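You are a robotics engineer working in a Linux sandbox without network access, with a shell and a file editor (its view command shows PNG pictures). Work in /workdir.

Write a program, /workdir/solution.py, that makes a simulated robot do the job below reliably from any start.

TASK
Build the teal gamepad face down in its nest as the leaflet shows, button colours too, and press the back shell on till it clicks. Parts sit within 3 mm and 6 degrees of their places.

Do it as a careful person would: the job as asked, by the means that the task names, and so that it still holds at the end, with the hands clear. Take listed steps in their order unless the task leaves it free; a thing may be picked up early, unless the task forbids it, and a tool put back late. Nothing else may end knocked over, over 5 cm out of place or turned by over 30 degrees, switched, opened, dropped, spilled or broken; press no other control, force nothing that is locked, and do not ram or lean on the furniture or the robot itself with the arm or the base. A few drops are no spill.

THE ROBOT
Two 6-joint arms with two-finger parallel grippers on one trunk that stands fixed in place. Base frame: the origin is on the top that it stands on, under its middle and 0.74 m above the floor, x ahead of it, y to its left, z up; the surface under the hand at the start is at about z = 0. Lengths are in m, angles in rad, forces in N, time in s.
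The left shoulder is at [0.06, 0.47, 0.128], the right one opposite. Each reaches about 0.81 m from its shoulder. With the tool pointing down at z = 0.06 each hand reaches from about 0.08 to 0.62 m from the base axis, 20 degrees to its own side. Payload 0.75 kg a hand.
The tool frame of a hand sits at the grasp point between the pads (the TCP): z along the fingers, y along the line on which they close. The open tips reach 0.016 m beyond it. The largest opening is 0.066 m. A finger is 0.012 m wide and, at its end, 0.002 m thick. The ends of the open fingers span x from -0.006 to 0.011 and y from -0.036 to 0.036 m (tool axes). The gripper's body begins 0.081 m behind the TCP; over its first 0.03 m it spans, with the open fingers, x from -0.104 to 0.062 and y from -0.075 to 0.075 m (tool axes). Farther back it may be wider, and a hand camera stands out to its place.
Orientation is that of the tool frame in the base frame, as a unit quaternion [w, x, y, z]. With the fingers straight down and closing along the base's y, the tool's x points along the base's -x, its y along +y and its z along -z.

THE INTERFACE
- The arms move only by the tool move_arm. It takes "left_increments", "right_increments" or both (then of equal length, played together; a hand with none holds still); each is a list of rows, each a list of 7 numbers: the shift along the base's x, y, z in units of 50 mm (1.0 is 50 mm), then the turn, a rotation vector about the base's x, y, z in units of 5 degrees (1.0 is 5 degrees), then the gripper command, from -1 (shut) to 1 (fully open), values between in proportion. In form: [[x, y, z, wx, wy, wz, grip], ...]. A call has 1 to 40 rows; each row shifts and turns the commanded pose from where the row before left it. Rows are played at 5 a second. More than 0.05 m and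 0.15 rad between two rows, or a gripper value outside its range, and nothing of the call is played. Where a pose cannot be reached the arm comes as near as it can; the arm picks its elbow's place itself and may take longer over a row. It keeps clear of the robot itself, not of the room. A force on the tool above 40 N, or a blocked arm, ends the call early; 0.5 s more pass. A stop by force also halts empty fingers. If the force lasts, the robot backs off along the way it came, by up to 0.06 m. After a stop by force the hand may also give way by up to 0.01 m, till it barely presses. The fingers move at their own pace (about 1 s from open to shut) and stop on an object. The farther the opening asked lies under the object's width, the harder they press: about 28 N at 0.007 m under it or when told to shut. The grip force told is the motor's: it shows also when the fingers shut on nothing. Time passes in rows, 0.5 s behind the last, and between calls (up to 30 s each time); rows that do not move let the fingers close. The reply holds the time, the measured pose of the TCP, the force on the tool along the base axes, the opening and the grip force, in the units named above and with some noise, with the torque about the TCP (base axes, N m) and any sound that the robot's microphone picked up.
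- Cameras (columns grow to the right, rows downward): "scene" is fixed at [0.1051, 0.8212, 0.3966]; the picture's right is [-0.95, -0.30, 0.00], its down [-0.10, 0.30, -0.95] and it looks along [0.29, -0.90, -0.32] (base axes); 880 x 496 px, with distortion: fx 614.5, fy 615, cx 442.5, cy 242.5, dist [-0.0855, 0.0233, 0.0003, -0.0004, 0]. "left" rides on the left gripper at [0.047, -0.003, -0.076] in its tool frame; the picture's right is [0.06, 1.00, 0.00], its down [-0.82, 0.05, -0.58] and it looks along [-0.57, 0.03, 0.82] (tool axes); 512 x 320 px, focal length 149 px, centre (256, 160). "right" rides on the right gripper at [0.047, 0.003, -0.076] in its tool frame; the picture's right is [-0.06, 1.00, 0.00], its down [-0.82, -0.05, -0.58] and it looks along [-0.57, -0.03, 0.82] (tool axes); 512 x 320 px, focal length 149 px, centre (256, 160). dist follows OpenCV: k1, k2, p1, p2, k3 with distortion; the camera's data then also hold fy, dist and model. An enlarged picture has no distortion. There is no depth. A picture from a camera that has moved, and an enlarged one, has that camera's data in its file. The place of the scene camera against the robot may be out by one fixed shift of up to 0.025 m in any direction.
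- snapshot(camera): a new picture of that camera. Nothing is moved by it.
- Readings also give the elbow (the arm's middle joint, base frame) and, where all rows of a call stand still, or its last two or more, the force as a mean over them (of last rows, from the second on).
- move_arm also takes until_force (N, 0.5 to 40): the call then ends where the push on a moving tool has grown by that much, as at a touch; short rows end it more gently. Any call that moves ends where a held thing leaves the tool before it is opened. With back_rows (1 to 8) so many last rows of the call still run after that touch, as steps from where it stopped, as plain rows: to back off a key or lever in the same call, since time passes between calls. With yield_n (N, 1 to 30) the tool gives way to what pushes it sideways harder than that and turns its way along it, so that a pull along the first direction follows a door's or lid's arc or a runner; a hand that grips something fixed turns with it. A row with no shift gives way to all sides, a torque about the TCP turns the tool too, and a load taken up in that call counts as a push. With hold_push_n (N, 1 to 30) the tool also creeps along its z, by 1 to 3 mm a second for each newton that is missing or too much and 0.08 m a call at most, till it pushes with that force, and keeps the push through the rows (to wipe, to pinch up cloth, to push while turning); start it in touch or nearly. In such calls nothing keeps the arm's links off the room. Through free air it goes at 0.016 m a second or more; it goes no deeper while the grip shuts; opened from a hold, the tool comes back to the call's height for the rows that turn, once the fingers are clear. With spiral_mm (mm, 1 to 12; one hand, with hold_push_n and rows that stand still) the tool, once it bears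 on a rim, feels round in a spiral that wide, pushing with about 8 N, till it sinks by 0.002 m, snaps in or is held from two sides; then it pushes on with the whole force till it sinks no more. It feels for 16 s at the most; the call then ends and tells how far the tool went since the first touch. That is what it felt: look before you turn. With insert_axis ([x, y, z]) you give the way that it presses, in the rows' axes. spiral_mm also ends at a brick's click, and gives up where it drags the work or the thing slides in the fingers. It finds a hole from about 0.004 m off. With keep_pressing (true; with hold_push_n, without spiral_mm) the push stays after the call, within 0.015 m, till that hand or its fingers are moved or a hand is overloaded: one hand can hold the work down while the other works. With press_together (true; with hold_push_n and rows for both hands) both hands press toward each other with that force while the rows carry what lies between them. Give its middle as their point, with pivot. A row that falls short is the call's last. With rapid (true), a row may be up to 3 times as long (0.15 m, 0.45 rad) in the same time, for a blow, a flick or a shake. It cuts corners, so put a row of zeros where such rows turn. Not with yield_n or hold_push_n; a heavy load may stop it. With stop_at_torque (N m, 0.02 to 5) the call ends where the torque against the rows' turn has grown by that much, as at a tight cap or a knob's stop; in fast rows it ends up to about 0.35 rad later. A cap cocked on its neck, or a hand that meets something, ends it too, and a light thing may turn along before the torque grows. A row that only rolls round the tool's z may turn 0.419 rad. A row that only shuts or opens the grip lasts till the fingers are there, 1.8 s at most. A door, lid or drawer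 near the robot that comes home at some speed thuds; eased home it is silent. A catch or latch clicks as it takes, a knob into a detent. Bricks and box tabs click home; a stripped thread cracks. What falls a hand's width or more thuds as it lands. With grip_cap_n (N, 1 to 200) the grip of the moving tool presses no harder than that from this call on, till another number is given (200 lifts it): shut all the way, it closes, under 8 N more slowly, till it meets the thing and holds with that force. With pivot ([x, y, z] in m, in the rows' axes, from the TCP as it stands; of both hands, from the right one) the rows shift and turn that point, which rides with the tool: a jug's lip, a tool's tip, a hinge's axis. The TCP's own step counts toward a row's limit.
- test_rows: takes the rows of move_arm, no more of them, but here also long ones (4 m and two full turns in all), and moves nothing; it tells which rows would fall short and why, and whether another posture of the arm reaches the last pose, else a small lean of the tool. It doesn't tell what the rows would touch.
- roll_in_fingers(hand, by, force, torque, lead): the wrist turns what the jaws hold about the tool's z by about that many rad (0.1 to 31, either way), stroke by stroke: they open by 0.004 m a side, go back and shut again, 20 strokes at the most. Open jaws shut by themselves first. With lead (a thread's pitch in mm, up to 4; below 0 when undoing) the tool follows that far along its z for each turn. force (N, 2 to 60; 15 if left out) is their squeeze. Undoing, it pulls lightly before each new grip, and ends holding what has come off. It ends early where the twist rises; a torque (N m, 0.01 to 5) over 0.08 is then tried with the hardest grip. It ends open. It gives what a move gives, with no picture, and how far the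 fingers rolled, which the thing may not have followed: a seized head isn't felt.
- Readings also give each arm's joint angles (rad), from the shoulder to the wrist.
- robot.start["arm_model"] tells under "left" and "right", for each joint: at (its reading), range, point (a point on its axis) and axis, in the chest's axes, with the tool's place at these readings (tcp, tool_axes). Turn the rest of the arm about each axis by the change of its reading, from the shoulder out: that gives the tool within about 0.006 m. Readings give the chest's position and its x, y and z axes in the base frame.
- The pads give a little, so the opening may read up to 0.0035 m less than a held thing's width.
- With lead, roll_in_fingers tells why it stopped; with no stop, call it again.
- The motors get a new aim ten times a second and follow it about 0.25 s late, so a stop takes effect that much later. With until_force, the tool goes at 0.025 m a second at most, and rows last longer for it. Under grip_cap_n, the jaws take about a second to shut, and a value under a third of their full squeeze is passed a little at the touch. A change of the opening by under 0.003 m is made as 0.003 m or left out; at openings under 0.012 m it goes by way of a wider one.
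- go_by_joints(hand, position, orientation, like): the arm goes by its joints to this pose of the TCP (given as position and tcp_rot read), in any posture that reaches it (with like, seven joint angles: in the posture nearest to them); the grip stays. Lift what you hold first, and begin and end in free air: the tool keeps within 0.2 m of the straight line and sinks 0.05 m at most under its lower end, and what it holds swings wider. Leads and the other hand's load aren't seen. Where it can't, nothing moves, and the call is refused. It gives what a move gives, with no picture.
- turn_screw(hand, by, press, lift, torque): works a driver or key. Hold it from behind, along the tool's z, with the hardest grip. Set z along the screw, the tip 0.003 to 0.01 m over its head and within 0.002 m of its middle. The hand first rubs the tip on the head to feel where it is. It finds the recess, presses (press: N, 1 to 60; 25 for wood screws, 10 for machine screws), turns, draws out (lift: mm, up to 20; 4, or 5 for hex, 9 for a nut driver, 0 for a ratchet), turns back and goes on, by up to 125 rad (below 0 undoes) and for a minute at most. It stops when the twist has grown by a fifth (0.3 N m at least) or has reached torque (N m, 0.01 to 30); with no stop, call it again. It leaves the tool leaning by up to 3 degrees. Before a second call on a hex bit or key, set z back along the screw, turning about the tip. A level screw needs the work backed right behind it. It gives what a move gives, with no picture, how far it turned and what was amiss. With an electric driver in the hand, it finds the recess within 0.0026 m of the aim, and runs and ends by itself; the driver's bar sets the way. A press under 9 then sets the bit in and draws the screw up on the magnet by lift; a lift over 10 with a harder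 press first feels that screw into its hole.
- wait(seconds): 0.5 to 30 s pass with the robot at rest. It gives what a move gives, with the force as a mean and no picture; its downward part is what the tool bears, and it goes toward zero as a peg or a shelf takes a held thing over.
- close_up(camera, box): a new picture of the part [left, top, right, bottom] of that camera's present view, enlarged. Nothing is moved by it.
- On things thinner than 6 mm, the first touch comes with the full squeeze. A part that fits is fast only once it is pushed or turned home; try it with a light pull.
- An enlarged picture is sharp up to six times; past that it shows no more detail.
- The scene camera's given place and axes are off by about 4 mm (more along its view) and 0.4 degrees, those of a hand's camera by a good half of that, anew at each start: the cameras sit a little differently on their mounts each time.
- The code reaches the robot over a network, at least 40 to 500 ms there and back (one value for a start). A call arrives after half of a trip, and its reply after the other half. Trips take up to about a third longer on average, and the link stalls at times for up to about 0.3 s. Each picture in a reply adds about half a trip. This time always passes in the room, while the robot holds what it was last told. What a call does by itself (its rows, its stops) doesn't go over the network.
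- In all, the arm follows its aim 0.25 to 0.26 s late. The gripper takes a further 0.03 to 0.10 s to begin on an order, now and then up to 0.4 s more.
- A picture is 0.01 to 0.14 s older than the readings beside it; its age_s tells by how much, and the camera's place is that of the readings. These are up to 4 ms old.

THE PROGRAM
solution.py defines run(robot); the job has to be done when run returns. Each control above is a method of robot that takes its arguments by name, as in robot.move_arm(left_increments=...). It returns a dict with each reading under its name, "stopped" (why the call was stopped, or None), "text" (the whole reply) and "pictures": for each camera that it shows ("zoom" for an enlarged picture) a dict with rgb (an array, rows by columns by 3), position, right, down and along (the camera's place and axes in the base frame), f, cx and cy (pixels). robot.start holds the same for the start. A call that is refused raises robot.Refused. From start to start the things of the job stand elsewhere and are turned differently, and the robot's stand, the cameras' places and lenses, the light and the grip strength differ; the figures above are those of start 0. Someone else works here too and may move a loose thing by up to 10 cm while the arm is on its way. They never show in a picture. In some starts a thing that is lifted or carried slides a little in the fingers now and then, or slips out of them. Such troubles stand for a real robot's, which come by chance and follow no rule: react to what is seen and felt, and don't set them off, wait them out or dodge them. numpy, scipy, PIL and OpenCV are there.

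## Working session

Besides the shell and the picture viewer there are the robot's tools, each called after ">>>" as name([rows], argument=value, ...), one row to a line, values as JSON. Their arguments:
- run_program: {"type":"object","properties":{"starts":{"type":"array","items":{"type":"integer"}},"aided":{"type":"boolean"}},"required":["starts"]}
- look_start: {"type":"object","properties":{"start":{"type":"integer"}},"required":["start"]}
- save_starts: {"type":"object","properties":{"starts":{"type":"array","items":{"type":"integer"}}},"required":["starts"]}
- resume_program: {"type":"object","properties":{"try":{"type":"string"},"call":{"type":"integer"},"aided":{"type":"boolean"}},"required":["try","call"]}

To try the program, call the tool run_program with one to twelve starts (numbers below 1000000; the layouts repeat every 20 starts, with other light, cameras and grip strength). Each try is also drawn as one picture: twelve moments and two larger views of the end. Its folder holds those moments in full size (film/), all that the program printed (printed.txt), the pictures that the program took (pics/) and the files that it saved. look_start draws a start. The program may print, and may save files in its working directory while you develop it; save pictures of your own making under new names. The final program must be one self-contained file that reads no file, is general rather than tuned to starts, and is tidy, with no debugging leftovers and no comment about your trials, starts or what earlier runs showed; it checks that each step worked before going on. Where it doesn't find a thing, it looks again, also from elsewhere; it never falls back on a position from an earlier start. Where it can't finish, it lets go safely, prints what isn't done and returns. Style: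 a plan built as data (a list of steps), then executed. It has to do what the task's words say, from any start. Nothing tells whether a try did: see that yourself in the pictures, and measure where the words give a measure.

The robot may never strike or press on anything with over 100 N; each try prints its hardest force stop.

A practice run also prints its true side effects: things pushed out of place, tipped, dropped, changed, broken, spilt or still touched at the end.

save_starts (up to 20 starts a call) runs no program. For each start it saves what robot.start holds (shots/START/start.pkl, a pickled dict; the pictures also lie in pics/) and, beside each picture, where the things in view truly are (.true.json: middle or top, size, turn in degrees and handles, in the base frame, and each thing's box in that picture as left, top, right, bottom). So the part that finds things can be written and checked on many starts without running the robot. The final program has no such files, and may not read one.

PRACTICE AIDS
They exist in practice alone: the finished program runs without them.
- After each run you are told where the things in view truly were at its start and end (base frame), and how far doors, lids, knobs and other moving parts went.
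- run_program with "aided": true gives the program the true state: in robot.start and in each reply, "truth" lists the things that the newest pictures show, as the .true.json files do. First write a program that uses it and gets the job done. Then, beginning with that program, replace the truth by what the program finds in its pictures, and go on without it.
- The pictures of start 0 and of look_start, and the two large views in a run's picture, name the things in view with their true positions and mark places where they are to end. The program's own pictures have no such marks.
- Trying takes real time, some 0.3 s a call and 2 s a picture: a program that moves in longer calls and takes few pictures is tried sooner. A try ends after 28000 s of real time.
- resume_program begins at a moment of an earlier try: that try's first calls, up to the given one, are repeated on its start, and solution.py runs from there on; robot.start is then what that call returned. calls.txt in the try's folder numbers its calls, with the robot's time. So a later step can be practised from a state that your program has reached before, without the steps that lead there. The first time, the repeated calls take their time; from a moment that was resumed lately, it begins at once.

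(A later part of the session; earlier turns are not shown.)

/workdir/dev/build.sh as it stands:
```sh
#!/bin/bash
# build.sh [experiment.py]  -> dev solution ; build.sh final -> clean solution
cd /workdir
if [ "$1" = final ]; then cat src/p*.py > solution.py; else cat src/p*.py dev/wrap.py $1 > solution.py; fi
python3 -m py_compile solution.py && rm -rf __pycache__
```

```bash
cd /workdir; cat src/p5_planning.py src/p6_bench.py
```

```text
# ----------------------------------------------------------------------------- planning

@lru_cache(None)
def hand_points(opening):
    """Points on the fingers, and on the underside of the rest of the hand."""
    backs = (0, 1, 2, 3.5, 5, 7, 9, 12, 15, 19, 24, 30, 37, 45)
    rings = np.concatenate([finger_points(opening, side, backs) for side in (1, -1)])
    fingers = [rings + share * (np.roll(rings, 1, 1) - rings) for share in np.arange(6) / 6]
    span = opening / 2 + 62
    body = [grid(np.linspace(-29, 15, 4), np.linspace(-span, span, 15), -48),
            grid(np.linspace(-45, 60, 9), np.linspace(-85, 85, 14), -94),
            grid(np.linspace(-122, -45, 7), np.linspace(-45, 45, 8), -112),
            grid(np.linspace(38, 60, 3), np.linspace(-20, 20, 4), -86),
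            np.c_[circle(55, corners=12), np.full(12, -200)]]
    return np.reshape(fingers, (-1, 3)), np.vstack(body)


class Terrain:
    """The height of everything on the bench, on a 1 mm grid, also widened by each margin."""
    CORNER, SHAPE, WIDEST_MARGIN = np.array([-80, -620]), (880, 1240), 12

    def __init__(self, things, layer=0):
        heights = np.full(self.SHAPE, layer, np.float32)
        for solids, pose in things:
            back = inv(pose)
            for solid in solids:
                cells = self.cells(apply(pose, solid.points))
                rows, columns = np.mgrid[tuple(map(slice, cells.min(0), cells.max(0) + 1))]
                above = np.stack([rows + self.CORNER[0], columns + self.CORNER[1], 0 * rows + 1000], -1)
                enter, leave = solid.span(apply(back, above), -back[:3, 2])
                heights[rows, columns] = np.maximum(heights[rows, columns], np.where(enter < leave, 1000 - enter, 0))
        self.maps = [heights]
        for margin in range(self.WIDEST_MARGIN):
            shape = cv2.MORPH_CROSS if margin % 2 else cv2.MORPH_RECT
            self.maps.append(cv2.dilate(self.maps[-1], cv2.getStructuringElement(shape, (3, 3))))

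    def cells(self, points):
        return np.clip(np.round(points[..., :2] - self.CORNER), 0, np.array(self.SHAPE) - 1).astype(int)

    def height(self, points, margin=0):
        cells = self.cells(points)
        return self.maps[margin][cells[..., 0], cells[..., 1]]

    def room(self, poses, points, headroom):
        """For each pose, the margin by which its points clear everything; -1 if they don't."""
        placed = points @ poses[..., :3, :3].swapaxes(-1, -2) + poses[..., None, :3, 3]
        cells = self.cells(placed)
        flat = cells[..., 0] * self.SHAPE[1] + cells[..., 1]
        return sum((placed[..., 2] > heights.take(flat) + min(margin, headroom) * 0.5).all(-1)
                   for margin, heights in enumerate(self.maps)) - 1

    def clearance(self, hands, opening):
        fingers, body = hand_points(round(opening))
        return np.minimum(self.room(hands, fingers, 1), 2 * self.room(hands, body, 12) - 12)


def free_room(arm, hands, terrain):
    """For each pose, the margin by which the hand and its load stay clear."""
    opening = max(arm.grip, arm.opening)
    points = [hand_points(round(opening))[0], hand_points(round(arm.opening))[0]]
    if arm.load:
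        points.append(apply(arm.load.held, arm.load.part.model.surface))
    return np.minimum(terrain.clearance(hands, opening), terrain.room(hands, np.vstack(points), 12))


def choose_route(arm, goal, terrain):
    """Poses between which straight ways take the hand up, across and down to the goal."""
    start, best = arm.pose, None
    for height in (0, 55, 65, 80, 100, 130, 165, 200):
        tops = [arm.within_reach(raised(end, max(0, height - end[2, 3]))) for end in (start, goal)]
        room = free_room(arm, arm.line(*tops, 6), terrain).min()
        if best is None or room > best[0]:
            best = room, tops
        if room >= 10:
            break
    if best[0] < 2:
        raise Trouble(f"no free way for the {arm.side} hand")
    stops = [start]
    for stop in (*best[1], goal):
        if norm(gap(stop, stops[-1]) * [1, 1, 1, 99, 99, 99]) > 1:
            stops.append(stop)
    return stops


def choose_viewpoint(arm, point, distance, slant, bearing, terrain):
    """A pose from which the camera sees the point from this far, and its cost.

    The line of sight should be `slant` degrees off the vertical and, if given, run along `bearing`.
    """
    azimuth, lean, aside = (a.ravel() for a in np.meshgrid(np.arange(-180, 180, 15), np.arange(-50, 31, 5), (6, 13, 20)))
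    hands = hand_pose((0, 0, 0), azimuth, lean)
    sights = -(hands @ turned(Y, -aside))[:, :3, 2]
    hands[:, :3, 3] = point + distance * sights - hands[:, :3, :3] @ arm.mount[:3, 3]
    angles = arm.chain.inverse(hands) - arm.offsets
    if bearing is None:
        astray = abs(aside - lean - slant)
    else:
        astray = np.degrees(np.arccos(np.clip(sights @ (turned(Z, bearing) @ turned(Y, -slant))[:3, 2], -1, 1)))
    cost = astray / 12 + abs(aside - 13) / 20 + abs(lean) / 60
    cost += (abs(angles - arm.angles) * [1, 1, 0.5, 0.4, 0.4, 0.4]).sum(1)
    line = point + sights[:, None] * np.arange(16, 90, 4)[:, None]
    cost += 3 * (line[..., 2] < terrain.height(line, 4)).any(1)
    usable = np.flatnonzero(arm.chain.allows(angles) & (hands[:, 2, 3] > 52))
    usable = usable[terrain.clearance(hands[usable], WIDEST) >= 10]
    if not len(usable):
        return None, np.inf
    best = usable[cost[usable].argmin()]
    return hands[best], cost[best]


def fit_arms(arms, sightings, shell):
    """Find each arm's joint offsets from views of the front shell; gives the shell's pose.

    A sighting is an arm, its read joint angles and the shell's pose as its camera saw it.
    """
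    floor = pose_of(FLOOR * Z)
    spreads = np.r_[0.25, 0.25, 0.5, np.radians([0.25, 0.25, 0.1])]
    expected = np.r_[300, 300, 0.2, np.tile([0.02] * 6 + [0.004] * 3, len(arms))]

    def unpack(values):
        own = values[3:].reshape(-1, 9)
        return (moved(shell, np.r_[values[:2], 0, 0, 0, values[2]]),
                {arm: (mine[:6], pose_of(turn=mine[6:]) @ arm.mount) for arm, mine in zip(arms, own)})

    def misses(values):
        place, settings = unpack(values)
        seen = [arm.chain.forward(angles + settings[arm][0]) @ settings[arm][1] @ pose for arm, angles, pose in sightings]
        return np.concatenate([gap(pose @ floor, place @ floor) / spreads for pose in seen] + [values / expected])

    place, settings = unpack(least_squares(misses, 0 * expected, x_scale=expected, loss="soft_l1", f_scale=3).x)
    for arm in arms:
        arm.offsets, arm.mount = settings[arm]
    return place


@dataclass
class Grip:
    """A way to take a part: across `width`, with the fingertips at `place` in the part's frame."""
    width: float
    place: tuple
    azimuths: tuple = None      # None for a round part
    leans: tuple = (0, 60)      # against the part's own axis
    level: bool = False         # the fingertips' lower corner, not their middle, is at `place`


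@dataclass(eq=False)
class Part:
    name: str
    model: Model
    grips: list
    rests: list                 # (handicap, turns) in which it may be found lying
    ways: int                   # in how many ways round it fits its seat
    entry: float                # how far above its seat it first meets the shell
    release: float = 0.0        # how far above its seat it is let go
    seat: np.ndarray = None     # in the front shell's frame
    stand: np.ndarray = None    # where it can be set down, if it doesn't stand on a flat top
    lifted: Model = None        # its looks in the hand, if they differ
    pose: np.ndarray = None     # None while it isn't known, or in a hand
    score: float = 0.0          # how well it was seen there
    last_place: np.ndarray = None
    seated: bool = False

    def lose(self, place):
        self.pose, self.score, self.last_place = None, 0.0, place

    def seats(self, shell):
        return shell @ self.seat @ turned(Z, np.arange(self.ways) * 360 / self.ways)


def lying(tilt, headings=(0,), spins=(0,)):
    return np.array([turned(Z, heading) @ turned(Y, tilt) @ turned(Z, spin) for heading in headings for spin in spins])


def gamepad_parts():
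    """The loose parts by name; the buttons get their seats from the leaflet."""
    def every(step, end=360):
        return range(0, end, step)

    parts = [Part(f"{colour} button", button_model(colour), [Grip(14, (0, 0, 8.8)), Grip(10.6, (0, 0, 6), leans=(120, 180))],
                  [(0, lying(0)), (0.03, lying(79, every(15))), (0.05, lying(180))], 24, 9, 2.5)
             for colour in BUTTON_COLOURS]
    parts.append(Part("cross", cross_model(False), [Grip(30, (0, 0, 8.5))],
                      [(0, lying(0))], 4, 9, 1, pose_of((*CROSS_HOLE, 16)), lifted=cross_model(True)))
    pad, motor = pad_model(), motor_model()
    motor_rests = [(0, lying(0, every(15)))] + [(0.03, lying(90, [heading], every(45))) for heading in every(30)]
    for side, centre, cup in zip(("left", "right"), (CLUSTER, CROSS_HOLE), CUPS):
        parts.append(Part(f"{side} pad", pad, [Grip(35, (0, 0, 0.3), leans=(0, 35), level=True)],
                          [(0, lying(0))], 24, 4.5, 0.5, pose_of((*centre, 29))))
        parts.append(Part(f"{side} motor", motor, [Grip(22, (0, 0, 9))], motor_rests, 1, 6, 0, pose_of((*cup, FLOOR))))
    parts.append(Part("main board", main_board_model(),
                      [Grip(34.6, (-4, 0, 2.3), (90, 270), level=True), Grip(54.6, (-4, 0, 2.3), (0, 180), level=True)],
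                      [(0, lying(0, every(6))), (0.02, lying(50, every(8)))], 1, 7.5, 0,
                      pose_of((-6, 0, PCB_SEAT)), pose_of((80, -185, STAND_TOP))))
    parts.append(Part("battery", battery_model(),
                      [Grip(30, (0, 0, 4.6), (90, 270), (0, 45), True), Grip(50, (0, 0, 4.6), (0, 180), (0, 45), True)],
                      [(0, lying(0, every(6, 180)))], 2, 4, 0, pose_of((-10, 0, PCB_SEAT + PCB_THICK))))
    parts.append(Part("back shell", back_shell_model(), [Grip(58.3, (-5, 0, 1.5), (90, 270), (0, 40), True)],
                      [(0, lying(0, every(6)))], 1, 9, 0, pose_of(RIM * Z)))
    return {part.name: part for part in parts}


def level(pose):
    """The pose on the bench's top that has the same place and heading."""
    return pose_of(pose[:3, 3] * (X + Y)) @ turned(Z, heading_of(pose[:3, 0]))


def resting(model, poses, places):
    """The poses, shifted so that the model's middle is over each place and its lowest point level with it."""
    poses = np.array(np.broadcast_arrays(poses, pose_of(places))[0])
    turns = poses[..., :3, :3]
    poses[..., :3, 3] = places - (turns @ model.middle) * (X + Y)
    poses[..., 2, 3] -= (turns[..., 2, :] @ model.points.T).min(-1)
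    return poses


@dataclass
class Transfer:
    """One carry of a part, to its seat or to a stopover on the bench."""
    part: Part
    arm: Arm
    held: np.ndarray            # the part in the hand's frame
    width: float
    opening: float
    target: np.ndarray
    cost: float
    final: bool = False


def strain(arm, hands):
    """How awkward poses of the hand are for the arm; infinite where it cannot work."""
    angles = arm.chain.inverse(hands) - arm.offsets
    lean = 180 - tilt_of(hands)
    cost = (lean / 22) ** 2 + 4 * np.maximum(0, 0.85 - angles[..., 2]) + 0.25 * abs(angles[..., 5])
    return np.where(arm.chain.allows(angles) & arm.reaches(raised(hands, 30)) & (lean < 52), cost, np.inf)


def tightness(clearance):
    return np.where(clearance < 0, np.inf, 5 / (1 + np.maximum(clearance, 0)) ** 1.3)


def grasps_of(grip, heading, step=1):
    """The hand's poses in the part's frame; a round part's go round from the heading."""
    azimuths = grip.azimuths or heading + np.arange(0, 360, 15 * step)
    leans = [lean for lean in range(-180, 180, 5 * step) if grip.leans[0] <= abs(lean) <= grip.leans[1]]
    azimuth, lean = (a.ravel() for a in np.meshgrid(azimuths, leans))
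    return hand_pose(grip.place + grip.level * 4.6 * abs(np.sin(np.radians(lean)))[:, None] * Z, azimuth, lean)


def pick_choices(part, arm, terrain):
    """The grasps by which this arm can take the part where it lies: (cost, grasp, width, opening)."""
    choices = []
    for grip in part.grips:
        grasps = grasps_of(grip, heading_of(part.pose[2, :3]))
        costs = strain(arm, part.pose @ grasps) + 20 * (part.pose @ grasps)[:, 2, 1] ** 2
        grasps, costs = grasps[costs < np.inf], costs[costs < np.inf]
        if len(grasps):
            openings = np.minimum(grip.width + np.array([12, 8, 5]), WIDEST)
            extra = np.array([tightness(terrain.clearance(part.pose @ grasps, opening)) + 0.5 * k
                              for k, opening in enumerate(openings)])
            choices += [(cost, grasp, grip.width, openings[k])
                        for cost, grasp, k in zip(costs + extra.min(0), grasps, extra.argmin(0)) if cost < np.inf]
    return sorted(choices, key=lambda choice: choice[0])


def best_transfer(part, choices, targets_for, terrain):
    """The cheapest of each arm's grasps with any target; `targets_for` gives a grasp's targets and their costs."""
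    best = Transfer(part, *[None] * 5, np.inf)
    for arm, own in choices.items():
        for cost, grasp, width, opening in own:
            targets, costs = targets_for(grasp)
            if cost + np.min(costs, initial=np.inf) >= best.cost:
                continue
            costs = cost + costs + strain(arm, targets @ grasp)
            order = [k for k in np.argsort(costs)[:30] if costs[k] < best.cost]
            if order:
                costs = costs[order] + tightness(terrain.clearance(targets[order] @ grasp, min(width + 5, WIDEST)))
                if costs.min() < best.cost:
                    best = Transfer(part, arm, inv(grasp), width, opening, targets[order[costs.argmin()]], costs.min())
    return best


def onward_costs(part, arms, starts, seats):
    """What it would cost to take the part from each start to its seat."""
    grasps = np.concatenate([grasps_of(grip, 0, 2) for grip in part.grips])
    costs = np.full(len(starts), 25.0)
    for arm in arms:
        at_seat = strain(arm, seats[::max(1, len(seats) // 12), None] @ grasps).min(0)
        good = np.argsort(at_seat)[:36]
        costs = np.minimum(costs, (strain(arm, starts[:, None] @ grasps[good]) + at_seat[good]).min(1))
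    return costs


def stopovers(part, arms, bench, terrain):
    """For best_transfer: the ways to set a part down where either arm can take it anew."""
    if part.stand is not None:
        upright = (bench.shell @ part.stand @ turned(Z, [0, 180]))
    else:
        places = bench.free_places(part.model.radius, terrain)
        far = np.max([np.linalg.norm(places - arm.chain.shoulder, axis=1) for arm in arms], axis=0)
        places = places[np.argsort(far + 3 * np.maximum(0, 200 - places[:, 0]))[:14]]
        upright = resting(part.model, level(bench.shell) @ turned(Z, np.arange(0, 360, 15)), places[:, None]).reshape(-1, 4, 4)
    costs = onward_costs(part, arms, upright, part.seats(bench.shell))

    def targets_for(grasp):
        if grasp[2, 2] < 0.2:
            return upright, costs
        on_side = upright[::2, None] @ turned(grasp[:3, 1], [90, -90])
        on_side = resting(part.model, on_side, upright[::2, None, :3, 3]).reshape(-1, 4, 4)
        return on_side, np.full(len(on_side), 15.0)

    return targets_for


def plan_transfer(part, arms, bench, reluctance):
    """The part's next carry: straight to its seat, unless a stopover is cheaper by more than `reluctance`."""
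    terrain = bench.terrain(without=part)
    choices = {arm: pick_choices(part, arm, terrain) for arm in arms}
    seats = raised(part.seats(bench.shell), part.release)
    best = best_transfer(part, choices, lambda grasp: (seats, np.zeros(1)), terrain)
    best.final = True
    if best.cost > reluctance + 2:
        relay = best_transfer(part, {arm: own[:60] for arm, own in choices.items()}, stopovers(part, arms, bench, terrain), terrain)
        best = relay if relay.cost + reluctance < best.cost else best
    if best.arm is None:
        raise Trouble(f"neither hand can take the {part.name} where it lies")
    return best


# -------------------------------------------------------------------------------- bench

SURE, DOUBTFUL = 0.7, 0.5       # scores of a fit


class Bench:
    """What is known of the things on the bench, and how to find them in a view."""

    def __init__(self):
        self.shell_model, self.leaflet_model = front_shell_model(), leaflet_model()
        self.shell_fittings, self.board_fittings, self.stand = shell_fittings(), board_fittings(), leaflet_stand()
        self.pole = [prism(circle(60, corners=12), 0, 600)]
        self.shell = None           # the pose of the front shell and its work board
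        self.leaflet = None
        self.parts = gamepad_parts()

    def things(self, without=None):
        """(solids, pose) of everything whose place is known."""
        things = [(self.pole, np.eye(4)), (self.shell_model.solids + self.shell_fittings + self.board_fittings, self.shell)]
        if self.leaflet is not None:
            things.append((self.stand, self.leaflet))
        return things + [(part.model.solids, self.shell @ part.seat if part.seated else part.pose)
                         for part in self.parts.values() if part is not without and part.pose is not None]

    def nest(self):
        """The fixed things that stand high enough to hide a part."""
        tall = [solid for solid in self.board_fittings if solid.points[:, 2].max() > FLOOR]
        return [(self.shell_model.solids + self.shell_fittings + tall, self.shell)]

    def terrain(self, without=None, layer=0):
        """The heights of the things; a layer stands for what may lie about unseen."""
        if self.shell is None:
            return Terrain([(self.pole + [prism(rectangle(400, 600, (400, 0)), 0, 90)], np.eye(4))])
        things = self.things(without)
        if self.leaflet is None:
            things.append(([Solid(np.vstack([grid((135, 400), (-350, 350)), grid((235, 400), (-350, 350), 270)]))], self.shell))
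        return Terrain(things, layer)

    def ground(self, point):
        """The height of the flat top under a point."""
        tops = [solid for solid in self.board_fittings + self.shell_model.solids if solid.points[:, 2].max() <= FLOOR]
        spans = [solid.span(apply(inv(self.shell), point * (X + Y)), Z) for solid in tops]
        return max([0] + [leave for enter, leave in spans if enter < leave])

    def free_places(self, radius, terrain):
        """Points on flat tops that have room around them for a thing of this size."""
        places = grid(range(150, 460, 15), range(-300, 301, 15))
        disc = np.vstack([circle(r, corners=24) for r in np.linspace(0, radius + 2, 5)])
        around = places[:, None, :2] + disc
        places[:, 2] = terrain.height(around).min(1)
        return places[(terrain.height(around, 12).max(1) < places[:, 2] + 0.5) & (places[:, 2] < BOARD_TOP + 1)]

    def spot_shell(self, view):
        """The best fit of the front shell anywhere in a view."""
        def guesses_at(pixel):
            return [(0, resting(self.shell_model, lying(0, range(0, 360, 6)), view.point_at(pixel, FLOOR) - 3 * Z))]

        return (detect(self.shell_model, view, guesses_at, (20, 20, 20), 5) or [Fit(np.eye(4))])[0]

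    def shell_view(self, view, load=()):
        """The view with all that may hide the front shell's edges."""
        seated = [(part.model.solids, self.shell @ part.seat) for part in self.parts.values() if part.seated]
        return view.among([(self.shell_fittings, self.shell), *seated, *load])

    def spot_leaflet(self, view):
        """The best fit of the leaflet in a view, standing behind the work board and facing it."""
        upright = self.shell @ LEAFLET_LEAN
        spot = apply(upright, self.leaflet_model.spot)

        def guesses_at(pixel):
            place = view.point_at(pixel, spot[2])
            return [(0, [pose_of(place - spot) @ upright])] if apply(inv(self.shell), place)[0] > 150 else []

        return (detect(self.leaflet_model, view, guesses_at, (15, 15, 3), (0.7, 1, 4)) or [Fit(np.eye(4))])[0]

    def read_colours(self, view):
        """Which colour the leaflet shows at each button hole; None if that can't be made out."""
        shifts = grid(np.arange(-12, 13), np.arange(-12, 13))
        seen = {}
        for colour in BUTTON_COLOURS:
            likeness = view.likeness(self.parts[f"{colour} button"].model)
            likeness = cv2.GaussianBlur(likeness, (0, 0), 1.5 * view.scale_at(apply(self.leaflet, DIAMOND)))
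            for hole, spot in DIAMOND_SPOTS.items():
                pixels = view.project(apply(self.leaflet, DIAMOND + shifts + (*spot, 0)))
                seen[hole, colour] = view.sample(pixels[None], image=likeness)[0]
        ranked = sorted((np.min([seen[pair] for pair in zip(DIAMOND_SPOTS, order)], axis=0).max(), order)
                        for order in permutations(BUTTON_COLOURS))
        (second, _), (best, order) = ranked[-2:]
        return dict(zip(DIAMOND_SPOTS, order)) if best > 0.2 and best > second + 0.5 else None

    def spot(self, part, view):
        """Fits of a part's model in a view, the best first."""
        model = part.model
        others = [other for other in self.parts.values() if other.pose is not None and other is not part]
        taken = [(other.model.solids, self.shell @ other.seat) for other in others if other.seated and other.model is model]
        taken += [(self.stand, self.leaflet)] if self.leaflet is not None else []

        def guesses_at(pixel):
            place = view.point_at(pixel, BOARD_TOP + model.spot[2] - model.points[:, 2].min())
            if place[0] < 50 or abs(apply(inv(self.shell), place)[1]) > 420 or view.blocked(place[None], taken)[0]:
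                return
            for handicap, turns in part.rests:
                poses = resting(model, turns, np.zeros(3))
                spots = poses[:, :3, :3] @ model.spot + poses[:, :3, 3]
                height = spots[:, 2].mean()
                for ground in {self.ground(view.point_at(pixel, height + top)) for top in (BOARD_TOP, 14, FLOOR)}:
                    place = view.point_at(pixel, height + ground)
                    if abs(self.ground(place) - ground) < 7:
                        yield handicap, pose_of((place - spots) * (X + Y) + ground * Z) @ poses

        hiding = [(other.model.solids, other.pose) for other in others if other.seated or other.model.radius > 50]
        view = view.among(self.nest() + hiding)
        return detect(model, view, guesses_at, (8, 8, max(3, model.radius / 8)))

    def note(self, part, fit):
        """Take a fit as the place of the part or its twin, unless something was seen better."""
        middle = apply(fit.pose, part.model.middle)

        def covers(other):
            return norm(apply(other.pose, other.model.middle) - middle) < 0.6 * min(other.model.radius, 30)

        loose = [other for other in self.parts.values() if not other.seated]
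        there = [other for other in loose if other.pose is not None and covers(other)]
        twins = [other for other in loose if other.model is part.model]
        owner = min(twins, key=lambda twin: (twin not in there, twin.score))
        if all(fit.score > other.score for other in there + [owner]):
            for other in there:
                other.lose(middle)
            owner.pose, owner.score = fit.pose, fit.score

    def scan(self, view):
        """Note every loose part that the view shows."""
        for part in {part.model: part for part in self.parts.values() if not part.seated}.values():
            for fit in self.spot(part, view):
                if fit.score > DOUBTFUL:
                    self.note(part, fit)

    def sort_twins(self, part):
        """Of two like parts, let the one that lies farther left be the one for the left seat."""
        for twin in self.parts.values():
            if twin.model is part.model and not twin.seated and twin.pose is not None:
                if part.pose is None or (twin.pose[1, 3] - part.pose[1, 3]) * (part.seat[1, 3] - twin.seat[1, 3]) > 0:
                    (part.pose, part.score), (twin.pose, twin.score) = (twin.pose, twin.score), (part.pose, part.score)
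```

```bash
cd /workdir; cat src/p7_job.py dev/wrap.py
```

```text
# ---------------------------------------------------------------------------------- job

# Sights are (distance, slant from the vertical, bearing); a search pass adds where to look, around the nest.
CALIBRATION_SIGHTS = [(210, 30, -50), (190, 35, 20), (190, 25, -120), (170, 40, -70), (230, 30, -20), (230, 30, -90)]
SEARCH_PASSES = [((-150, -10, 125), range(-280, 281, 140), (245, 20, None)),
                 ((-200, -75, 50, 160), range(-350, 351, 140), (230, 15, 120)),
                 ((-150, -10, 125), range(-420, 421, 140), (215, 35, -90))]


class Builder:
    """Does the steps of the plan with both arms."""

    def __init__(self, robot):
        self.robot = robot
        self.arms = [Arm(robot, side) for side in ("left", "right")]
        self.bench = Bench()
        self.parked = set()

    def travel(self, arm, goal, exact=False):
        """Move a hand to a pose by a free way, with the other one parked."""
        for other in self.arms:
            if other is not arm:
                self.park(other)
        self.parked.discard(arm)
        stops = choose_route(arm, goal, self.bench.terrain(layer=45))
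        legs = [arm.line(start, end, 30) for start, end in zip(stops, stops[1:])]
        if legs:
            arm.follow(np.concatenate(legs[:-1] if exact and len(legs) > 1 else legs))
        if exact and len(legs) > 1:
            arm.slide_to(goal, 12)

    def park(self, arm):
        if arm not in self.parked:
            stops = choose_route(arm, hand_pose((260, 370 * arm.sign, 190), -20 * arm.sign, 0), self.bench.terrain(layer=45))
            arm.follow(np.concatenate([arm.line(start, end, 30) for start, end in zip(stops, stops[1:])]))
            self.parked.add(arm)

    def visits(self, point, sights, arms=None):
        """Bring a camera to each sight (distance, slant, bearing) of a point that is in reach; yields its arm."""
        for sight in sights:
            terrain = self.bench.terrain()
            options = [(*choose_viewpoint(arm, point, *sight, terrain), arm) for arm in arms or self.arms]
            hand, _, arm = min(options, key=lambda option: option[1] + 0.5 * (option[2] in self.parked))
            if hand is not None:
                arm.grip = WIDEST
                self.travel(arm, hand)
                yield arm

    # ---- getting to know the robot and the bench

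    def calibrate(self):
        """Measure each arm's camera mount and joint offsets on the front shell."""
        bench, sightings = self.bench, []
        for arm in self.arms:
            for x, y in ((270, 70), (220, 0), (330, 130), (180, 150)):
                self.travel(arm, hand_pose((x, y * arm.sign, 190), -25 * arm.sign, -10))
                fit = bench.spot_shell(arm.look(grid((0, 600), (-600, 600))))
                if fit.quality > 0.55 and self.measure_fingers(arm):
                    break
            else:
                raise Trouble(f"the {arm.side} camera does not find the front shell")
            if bench.shell is None:
                bench.shell = level(fit.pose)
            pose, whites = fit.pose, []
            sights = [(distance, slant, bearing * arm.sign) for distance, slant, bearing in CALIBRATION_SIGHTS]
            for _ in chain([arm], self.visits(apply(bench.shell, (-22, 0, RIM)), sights, [arm])):
                view = arm.look(bench.shell_model.corners(pose, 14))
                fit = refine(bench.shell_model, pose, view, (6, 4, *FINE), belief(pose, 10, 3))
                if fit.quality > 0.6:
                    sightings.append((arm, arm.angles, inv(view.camera) @ fit.pose))
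                    floor = view.sample(view.project(apply(fit.pose, grid(range(-2, 10, 2), range(-8, 9, 2), FLOOR)))[None])
                    whites.append(np.median(floor[0], 0))
                    pose = bench.shell = fit_arms(self.arms, sightings, bench.shell)
                if len(whites) == 5:
                    break
            if len(whites) < 3:
                raise Trouble(f"the {arm.side} arm could not be calibrated")
            arm.balance = 1 / np.median([white / white.mean() for white in whites], 0)

    def measure_fingers(self, arm):
        """Find where the camera sits against the fingertips."""
        fits = []
        for opening in (54, 36):
            arm.set_grip(opening)
            view = arm.look(apply(arm.pose, grid((-16, 12), (-opening / 2 - 14, opening / 2 + 14))))
            view.camera, view.covers, view.rgb = arm.mount, [], 16 * np.sqrt(view.rgb)
            fits.append(refine(fingers_model(arm.opening), np.eye(4), view, (6, 4, 2, 1, 0.5, 0.5), belief(np.eye(4), 3, 0.2)))
        good = [gap(fit.pose, np.eye(4)) for fit in fits if fit.quality > 0.75]
        if good:
            arm.mount = inv(moved(np.eye(4), np.mean(good, 0))) @ arm.mount
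        return bool(good)

    def find_leaflet(self):
        bench = self.bench
        for y in (0, -120, 120):
            for arm in self.visits(apply(bench.shell, (190, y, 45)), [(290, 45, 0), (250, 35, 20)]):
                fit = bench.spot_leaflet(arm.look(apply(bench.shell, grid((150, 240), (y - 260, y + 260), 45))))
                if fit.quality > 0.65 and fit.count > 90:
                    bench.leaflet = fit.pose
                    return
        raise Trouble("the leaflet is not to be found")

    def read_leaflet(self):
        """Give each button the hole that the leaflet shows for its colour; two views must agree."""
        bench, readings = self.bench, []
        sights = [(250, 55, 0), (290, 60, 15), (220, 50, -15), (330, 65, 0), (190, 45, 0), (370, 65, -10)]
        for arm in self.visits(apply(bench.leaflet, DIAMOND), sights):
            colours = bench.read_colours(arm.look(apply(bench.leaflet, DIAMOND + grid((-30, 30), (-30, 30)))))
            if colours and colours in readings:
                for hole, colour in colours.items():
                    bench.parts[f"{colour} button"].seat = pose_of((*BUTTON_HOLES[hole], 16))
                print("The leaflet shows:", colours)
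                return
            readings.append(colours)
        raise Trouble("the button colours in the leaflet can't be made out")

    def search(self, wanted, near, passes):
        """Look over the bench, nearest places first, until the wanted parts have been seen well."""
        bench = self.bench
        for xs, ys, sight in passes:
            spots = list(apply(bench.shell, grid(xs, ys, 10)))
            while spots and any(part.score < SURE for part in wanted):
                near = spots.pop(int(np.argmin(np.linalg.norm((spots - near) * [1, 1.3, 0], axis=1))))
                for arm in self.visits(near, [sight]):
                    bench.scan(arm.look(near + grid((-85, 85), (-85, 85))))

    def survey(self):
        start = [arm for arm in self.arms if arm not in self.parked][0].pose[:3, 3]
        for part in self.bench.parts.values():
            part.lose(self.bench.shell[:3, 3])
        self.search(self.bench.parts.values(), start, SEARCH_PASSES[:1])

    def locate(self, part):
        """See the part from close by; where it isn't there, search for it."""
        bench, model = self.bench, part.model
        for attempt in range(6):
            if part.pose is None:
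                self.search([part], part.last_place, SEARCH_PASSES[attempt % 3:][:1])
            if part.pose is None:
                continue
            middle, distance = apply(part.pose, model.middle), 115 + model.radius
            facing = heading_of(-part.pose[:3, 2]) if 25 < tilt_of(part.pose) < 65 else None
            for arm in self.visits(middle, [(distance, 25, facing), (distance + 30, 5, None), (distance + 20, 35, 90)]):
                fits = bench.spot(part, arm.look(model.corners(part.pose, 25)))
                fits = [fit for fit in fits if fit.score > 0.6 and norm(apply(fit.pose, model.middle) - middle) < 15 + model.radius]
                if fits:
                    part.pose, part.score = fits[0].pose, fits[0].score
                    return
            part.lose(middle)
        raise Trouble(f"the {part.name} is not to be found")

    # ---- handling the parts

    def pick(self, transfer):
        part, arm, model = transfer.part, transfer.arm, transfer.part.model
        grasp = inv(transfer.held)
        hand = part.pose @ grasp
        arm.grip = transfer.opening
        self.travel(arm, raised(hand, apply(part.pose, model.points)[:, 2].max() + 20 - hand[2, 3]), exact=True)
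        view = arm.look(model.corners(part.pose, 10)).among(self.bench.things(without=part)[2:] + self.bench.nest())
        fit = track(model, view, belief(part.pose, (5, 5, 2), 3), 7)
        if fit.quality < 0.5:
            raise Trouble(f"the {part.name} is no longer where it was")
        part.pose = fit.pose
        arm.come_down(part.pose @ grasp)
        arm.set_grip(0)
        if not arm.holds(transfer.width):
            arm.set_grip(transfer.opening)
            arm.rise(30)
            raise Trouble(f"the fingers missed the {part.name}")
        transfer.held = moved(transfer.held, gap(inv(arm.pose) @ part.pose, transfer.held) * [1, 0, 1, 0, 1, 0])
        arm.load = transfer
        part.lose(hand[:3, 3])
        arm.rise(15 + part.entry)

    def measure_load(self, arm):
        """Find how the part sits in the fingers now."""
        load, hand = arm.load, arm.pose
        model = load.part.lifted or load.part.model
        view = arm.look(model.corners(hand @ load.held, 7))
        expected = arm.pose @ load.held
        prior = belief(expected, (2, 0.6, 2), (1, 4, 3), arm.pose[:3, :3])
        fit = track(model, view, prior, 5)
        if load.part.lifted:
            turns = [fit.pose @ turned(Z, turn) for turn in range(-45, 45, 5)]
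            fits = [refine(model, pose, view, FINE[2:], belief(pose, 0.5, (1, 1, 4))) for pose in turns]
            fit = max(fits, key=lambda fit: fit.quality)
        if fit.quality < 0.45 or not arm.holds(load.width):
            raise Trouble(f"the {load.part.name} has shifted in the fingers")
        load.held = inv(arm.pose) @ fit.pose

    def measure_shell(self, arm, hover):
        """The front shell's pose as this arm finds it, from as near to a pose as the load allows."""
        bench, load = self.bench, arm.load
        shifts = grid((0, -40, 40, -80, 80), (0, -40, 40, -80, 80), 12)
        shifts[0] = 0
        hands = pose_of(shifts) @ hover
        usable = arm.reaches(hands) & (free_room(arm, hands, bench.terrain()) >= 8) | ~shifts.any(1)

        def view_with_load(view, hand):
            return bench.shell_view(view, [(load.part.model.solids, hand @ load.held)])

        merits = [min(150, len(visible_edges(bench.shell_model, bench.shell, view_with_load(arm.preview(hand), hand))[0]))
                  - 0.6 * norm(shift) for hand, shift in zip(hands[usable], shifts[usable])]
        for hand in hands[usable][np.argsort(merits)[::-1][:2]]:
            self.travel(arm, hand, exact=True)
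            view = view_with_load(arm.look(bench.shell_model.corners(bench.shell, 6)), arm.pose)
            fit = track(bench.shell_model, view, belief(bench.shell, (3, 3, 1.5), (0.4, 0.4, 1.5)), 8)
            if fit.quality > 0.5 and fit.count > 40:
                return fit.pose
        raise Trouble("the front shell is not where it was")

    def insert(self, transfer):
        """Set the held part into its seat and let go; gives the seat's pose as this arm has it."""
        part, arm, bench = transfer.part, transfer.arm, self.bench
        if part.lifted:
            self.measure_load(arm)
            transfer.target = self.best_seat(transfer)
        seat = inv(bench.shell) @ raised(transfer.target, -part.release)
        hover = part.entry + 18
        shell = self.measure_shell(arm, raised(bench.shell @ seat @ inv(transfer.held), hover))
        for attempt in range(4):
            above = raised(shell @ seat @ inv(transfer.held), hover)
            if norm(gap(above, arm.pose)[:3]) > 8:
                self.travel(arm, above, exact=True)
            self.measure_load(arm)
            goal = shell @ seat @ inv(transfer.held)
            start = arm.aim
            arm.come_down(raised(goal, part.entry + 1))
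            if self.sink(arm, raised(goal, part.release)):
                self.let_go(arm)
                return shell @ seat
            arm.return_to(start)
        raise Trouble(f"the {part.name} does not go into its place")

    def best_seat(self, transfer):
        part, choice = transfer.part, (0, inv(transfer.held), transfer.width, transfer.opening)
        seats = raised(part.seats(self.bench.shell), part.release)
        best = best_transfer(part, {transfer.arm: [choice]}, lambda grasp: (seats, np.zeros(1)), self.bench.terrain())
        if best.arm is None:
            raise Trouble(f"the {part.name} can't be seated as it is held")
        return best.target

    def sink(self, arm, goal):
        """Go straight down to a pose's height, with a light push if need be; tells whether it got there."""
        for extra in (0.5, 3, 6):
            arm.slide_to(raised(arm.pose, gap(goal, arm.pose)[2] - extra), 3)
            if gap(arm.pose, goal)[2] < 1.2:
                return True
        return False

    def let_go(self, arm):
        load, arm.load = arm.load, None
        load.part.pose = arm.pose @ load.held
        arm.set_grip(min(load.width + 5, WIDEST))
        arm.rise(apply(load.part.pose, load.part.model.points)[:, 2].max() + 18 - arm.pose[2, 3])

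    def set_down(self, transfer):
        arm = transfer.arm
        self.travel(arm, raised(transfer.target @ inv(transfer.held), 25), exact=True)
        self.measure_load(arm)
        goal = transfer.target @ inv(transfer.held)
        arm.come_down(raised(goal, 2.5))
        self.sink(arm, raised(goal, -0.5))
        self.let_go(arm)

    def check(self, part, arm, seat):
        """Make sure by sight that the part sits in its seat."""
        arm.set_grip(WIDEST)
        view = arm.look(part.model.corners(seat, 8)).among(self.bench.things(without=part)[2:] + self.bench.nest())
        fit = track(part.model, view, belief(seat, 1.5, 4), 4)
        error = gap(fit.pose @ pose_of(part.model.middle), seat @ pose_of(part.model.middle))
        part.pose = fit.pose
        if fit.quality < 0.45 or norm(error[:3]) > 2.4 or np.degrees(norm(error[3:5])) > 4.5:
            raise Trouble(f"the {part.name} does not sit right")
        part.seated = True

    def clear_hands(self):
        """After trouble: set down what is still held, and give up the place of what is not."""
        for arm in self.arms:
            if arm.load:
                load = arm.load
                if arm.holds(load.width):
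                    terrain = self.bench.terrain()
                    choice = (0, inv(load.held), load.width, load.opening)
                    relay = best_transfer(load.part, {arm: [choice]}, stopovers(load.part, self.arms, self.bench, terrain), terrain)
                    load.target = relay.target
                    self.set_down(load)
                else:
                    load.part.lose(arm.pose[:3, 3])
                    arm.load = None

    def install(self, name):
        part = self.bench.parts[name]
        self.bench.sort_twins(part)
        stopovers_made = 0
        for _ in range(10):
            try:
                self.clear_hands()
                self.locate(part)
                transfer = plan_transfer(part, self.arms, self.bench, 2.5 + 4 * stopovers_made)
                self.pick(transfer)
                if transfer.final:
                    self.check(part, transfer.arm, self.insert(transfer))
                    return
                self.set_down(transfer)
                stopovers_made += 1
            except Trouble as trouble:
                print(f"Trying again: {trouble}.")
        raise Trouble(f"the {name} could not be fitted")


PLAN = [("calibrate",), ("find_leaflet",), ("read_leaflet",), ("survey",)]
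PLAN += [("install", name) for name in (
    "red button", "yellow button", "blue button", "green button", "cross", "left pad", "right pad",
    "left motor", "right motor", "main board", "battery", "back shell")]


def run(robot):
    builder = Builder(robot)
    for action, *arguments in PLAN:
        getattr(builder, action)(*arguments)


# ===== dev wrapper =====
import pickle, time, traceback, sys, os
np.set_printoptions(precision=2, suppress=True, linewidth=200)
LOG = []; DBG = []; SAVE = True
def ps(T): return f"{T[:3,3].round(1)} tilt {tilt_of(T):.1f} yaw {heading_of(T[:3,0]):.1f}"
def pack(r):
    r = dict(r)
    if r.get('pictures'):
        r['pictures'] = {k: {**p, 'rgb': cv2.imencode('.png', p['rgb'], [cv2.IMWRITE_PNG_COMPRESSION, 1])[1]} for k, p in r['pictures'].items()}
    return r
def unpack_reply(r):
    r = dict(r)
    if r.get('pictures'):
        r['pictures'] = {k: {**p, 'rgb': cv2.imdecode(p['rgb'], 1)} for k, p in r['pictures'].items()}
    return r
class Logged:
    def __init__(s, robot): s.r = robot; s.start = robot.start; s.Refused = robot.Refused; s.t = 0
    def __getattr__(s, name):
        if name.startswith('__'): raise AttributeError(name)
        def call(**k):
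            r = getattr(s.r, name)(**k); LOG.append((name, k, pack(r))); s.t = r.get('time_s', s.t)
            if r.get('stopped'): say('STOPPED', r['stopped'])
            for key in r:
                if 'sound' in key and r[key]: say('SOUND', key, r[key])
            return r
        return call
    def __reduce__(s): return (str, ('robot',))
ROBOT = None
def say(*a): print(f"[{len(LOG)} {ROBOT.t if ROBOT else 0:.0f}s]", *a)
def draw(view, items, s=1, gam=0.7, text=''):
    im = (255*np.clip(view.rgb[..., ::-1]/255, 0, 1)**gam).astype(np.uint8); im = cv2.resize(im, None, fx=s, fy=s, interpolation=cv2.INTER_CUBIC)
    for model, pose in items:
        if isinstance(model, list):
            for so in model:
                h = cv2.convexHull(np.round(np.clip(view.project(apply(pose, so.points))*s-0.5, -4000, 4000)*8).astype(np.int32)); cv2.polylines(im, [h], True, (0, 200, 255), 1, cv2.LINE_AA, 3)
            continue
        e, a = visible_edges(model, pose, view)
        if len(e) == 0: continue
        sc = view.scale_at(apply(pose, model.middle))
        n, t, st = match_edges(e, a, pose, view, max(2, .4*sc)); uv = view.project(apply(pose, e['at'])); miss = abs(((t-uv)*n).sum(1))
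        for p, m, w in zip(uv, miss, st): cv2.circle(im, tuple(np.round((p*s-0.5)*8).astype(int)), 6, (0, 255, 0) if m < max(.8, .2*sc) and w > 0.3 else (255, 0, 255), -1, cv2.LINE_AA, 3)
    cv2.putText(im, text, (3, 14), 0, 0.45, (0, 255, 255), 1)
    return im
_look = Arm.look
VIEWS = {}
def look(self, *a, **k):
    v = _look(self, *a, **k); v.call = len(LOG); v.arm = self.side; v.angles = self.angles
    return v
Arm.look = look
_refine = refine
def refine(model, pose, view, *a, **k):
    f = _refine(model, pose, view, *a, **k)
    for v in [view]:
        if hasattr(v, 'call'):
            key = (v.call, id(model))
            if key not in VIEWS or VIEWS[key][0] < f.quality:
                VIEWS[key] = (f.quality, cv2.imencode('.jpg', draw(v, [(model, f.pose)], text=f"{v.call} {v.arm[0]} q{f.quality:.2f} n{f.count} {ps(f.pose)}"), [1, 88])[1])
    return f
_run = globals().get("run")
def run(robot):
    global ROBOT
    t = time.time(); ROBOT = Logged(robot)
    try: globals().get('experiment', _run)(ROBOT)
    except Exception: traceback.print_exc(file=sys.stdout)
    finally:
        if SAVE: pickle.dump(dict(start=pack(robot.start), log=LOG), open('log.pkl', 'wb'))
        os.makedirs('dbg', exist_ok=True); seen = {}
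        for (c, _), (q, b) in VIEWS.items():
            seen[c] = seen.get(c, -1)+1; open(f'dbg/{c:04d}_{seen[c]}.jpg', 'wb').write(b.tobytes())
        say('real', round(time.time()-t), 'cpu', round(time.process_time()))

def _wrap(cls, name, after=None, before=None):
    f = getattr(cls, name) if cls else globals()[name]
    def g(*a, **k):
        if before: before(*a, **k)
        r = f(*a, **k)
        if after: after(r, *a, **k)
        return r
    setattr(cls, name, g) if cls else globals().__setitem__(name, g)
D6 = np.array([1, 1, 1, 57.3, 57.3, 57.3])
def gs(g): return str((g*D6).round(1))
def hs(h): return f"az {heading_of(-h[:3,0]*1.0):.0f} lean {(180-tilt_of(h))*-np.sign(h[2,0])*-1:.0f}"
_wrap(Builder, 'calibrate', lambda r, s: say('shell', ps(s.bench.shell)))
_wrap(Builder, 'survey', lambda r, s: say('survey', *[f"{n}:{p.score:.2f}" for n, p in s.bench.parts.items()]))
_wrap(Builder, 'install', before=lambda s, n: say('=====', n))
_wrap(Builder, 'locate', lambda r, s, p: say('located', ps(p.pose), f"s{p.score:.2f}"))
_wrap(None, 'plan_transfer', lambda t, p, *a: say('plan', t.arm.side, 'final' if t.final else f'RELAY {t.target[:3,3].round()}', f"c{t.cost:.1f} w{t.width} o{t.opening}", 'pick', hs(p.pose@inv(t.held)), 'put', hs(t.target@inv(t.held))))
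_wrap(None, 'track', lambda f, m, v, prior, *a: say(f'  track q{f.quality:.2f} n{f.count}', gs(gap(f.pose, prior[0]))))
_wrap(Arm, 'come_down', lambda r, s, g: say('  down', gs(gap(s.pose, g))))
_wrap(Arm, 'set_grip', lambda r, s, o: o == 0 and say(f'  grip {s.opening:.1f}'))
_wrap(Builder, 'sink', lambda r, s, a, g: say('  sink', r, gs(gap(a.pose, g))))
```

```bash
cd /workdir; python3 -c "
import json
t=json.load(open('shots/7/pics/000_scene.true.json'))
for x in t['things']: print({k:v for k,v in x.items() if k!='box'})
"; dev/build.sh; cat dev/replay.py dev/ed.py
```

```text
{'name': 'red pad button', 'centre': [0.492, 0.068, 0.007], 'size': [0.014, 0.014, 0.013], 'yaw': -128.0, 'tilt': 0, 'foot_top_z': [0.0, 0.013]}
{'name': 'yellow pad button', 'centre': [0.382, -0.228, 0.013], 'size': [0.014, 0.014, 0.013], 'yaw': 131.0, 'tilt': 0, 'foot_top_z': [0.006, 0.019]}
{'name': 'blue pad button', 'centre': [0.5, -0.159, 0.006], 'size': [0.014, 0.014, 0.013], 'yaw': -49.0, 'tilt': 79, 'foot_top_z': [-0.003, 0.016]}
{'name': 'green pad button', 'centre': [0.397, -0.152, 0.013], 'size': [0.014, 0.014, 0.013], 'yaw': 1.0, 'tilt': 0, 'foot_top_z': [0.006, 0.019]}
{'name': 'direction cross', 'centre': [0.358, 0.28, 0.008], 'size': [0.03, 0.03, 0.017], 'yaw': -101.0, 'tilt': 0, 'foot_top_z': [0.0, 0.017]}
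{'name': 'contact pad', 'centre': [0.305, 0.14, 0.016], 'size': [0.035, 0.033, 0.004], 'yaw': -90.0, 'tilt': 0, 'foot_top_z': [0.014, 0.018]}
{'name': 'contact pad', 'centre': [0.305, 0.2, 0.016], 'size': [0.035, 0.033, 0.004], 'yaw': -90.0, 'tilt': 0, 'foot_top_z': [0.014, 0.018]}
{'name': 'main board', 'centre': [0.43, -0.235, 0.022], 'size': [0.12, 0.048, 0.031], 'yaw': -90.0, 'tilt': 0, 'foot_top_z': [0.007, 0.038]}
{'name': 'flat battery', 'centre': [0.468, -0.079, 0.011], 'size': [0.05, 0.03, 0.009], 'yaw': -19.0, 'tilt': 0, 'foot_top_z': [0.006, 0.015]}
{'name': 'upright rumble motor', 'centre': [0.357, -0.161, 0.017], 'size': [0.022, 0.022, 0.021], 'yaw': -104.0, 'tilt': 0, 'foot_top_z': [0.006, 0.027]}
{'name': 'upright rumble motor', 'centre': [0.175, -0.1, 0.011], 'size': [0.022, 0.022, 0.021], 'yaw': 78.0, 'tilt': 0, 'foot_top_z': [0.0, 0.021]}
{'name': 'teal back shell', 'centre': [0.416, 0.145, 0.015], 'size': [0.165, 0.103, 0.018], 'yaw': -90.0, 'tilt': 0, 'foot_top_z': [0.006, 0.024]}
{'name': 'front shell', 'centre': [0.328, -0.05, 0.032], 'size': [0.165, 0.103, 0.02], 'yaw': -90.0, 'tilt': 0, 'foot_top_z': [0.022, 0.042]}
{'name': 'grey work board', 'centre': [0.35, -0.05, 0.022], 'size': [0.62, 0.26, 0.043], 'yaw': -90.0, 'tilt': 0, 'foot_top_z': [0.0, 0.044]}
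{'name': 'teal gamepad leaflet', 'centre': [0.615, -0.05, 0.133], 'size': [0.42, 0.193, 0.265], 'yaw': -90.0, 'tilt': 0, 'foot_top_z': [0.0, 0.265]}
{'name': 'blue jack plug', 'centre': [0.438, -0.476, 0.006], 'size': [0.012, 0.012, 0.05], 'yaw': -90.0, 'tilt': 90, 'foot_top_z': [0.0, 0.012]}
"""replay.py RUN [experiment.py]: run the present sources against a logged try"""
import glob,pickle,sys,os
run_dir=os.path.abspath(sys.argv[1]) if __name__=='__main__' else None
for _f in sorted(glob.glob('/workdir/src/p*.py'))+['/workdir/dev/wrap.py']+([os.path.abspath(a) for a in sys.argv[2:]] if __name__=='__main__' else []): exec(compile(open(_f).read(),_f,'exec'))
class Replay:
    class Refused(Exception): pass
    def __init__(s,d):
        L=pickle.load(open(d+'/log.pkl','rb')); s.start=unpack_reply(L['start']); s.log=L['log']; s.i=0
    def __getattr__(s,name):
        def call(**k):
            if s.i>=len(s.log) or s.log[s.i][0]!=name: raise SystemExit(f'replay diverges at {s.i+1}: {name}')
            s.i+=1; return unpack_reply(s.log[s.i-1][2])
        return call
if __name__=='__main__':
    SAVE=False; os.makedirs('/tmp/rp',exist_ok=True); os.chdir('/tmp/rp'); os.system('rm -rf dbg'); run(Replay(run_dir))

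def sub(path,old,new,count=1):
    path='/workdir/src/'+path; s=open(path).read(); assert old in s,(path,old); open(path,'w').write(s.replace(old,new,count))
def cut(path,start,end,new):
    path='/workdir/src/'+path; s=open(path).read(); i=s.index(start); j=s.index(end,i+1) if end else len(s); open(path,'w').write(s[:i]+new+s[j:])
```

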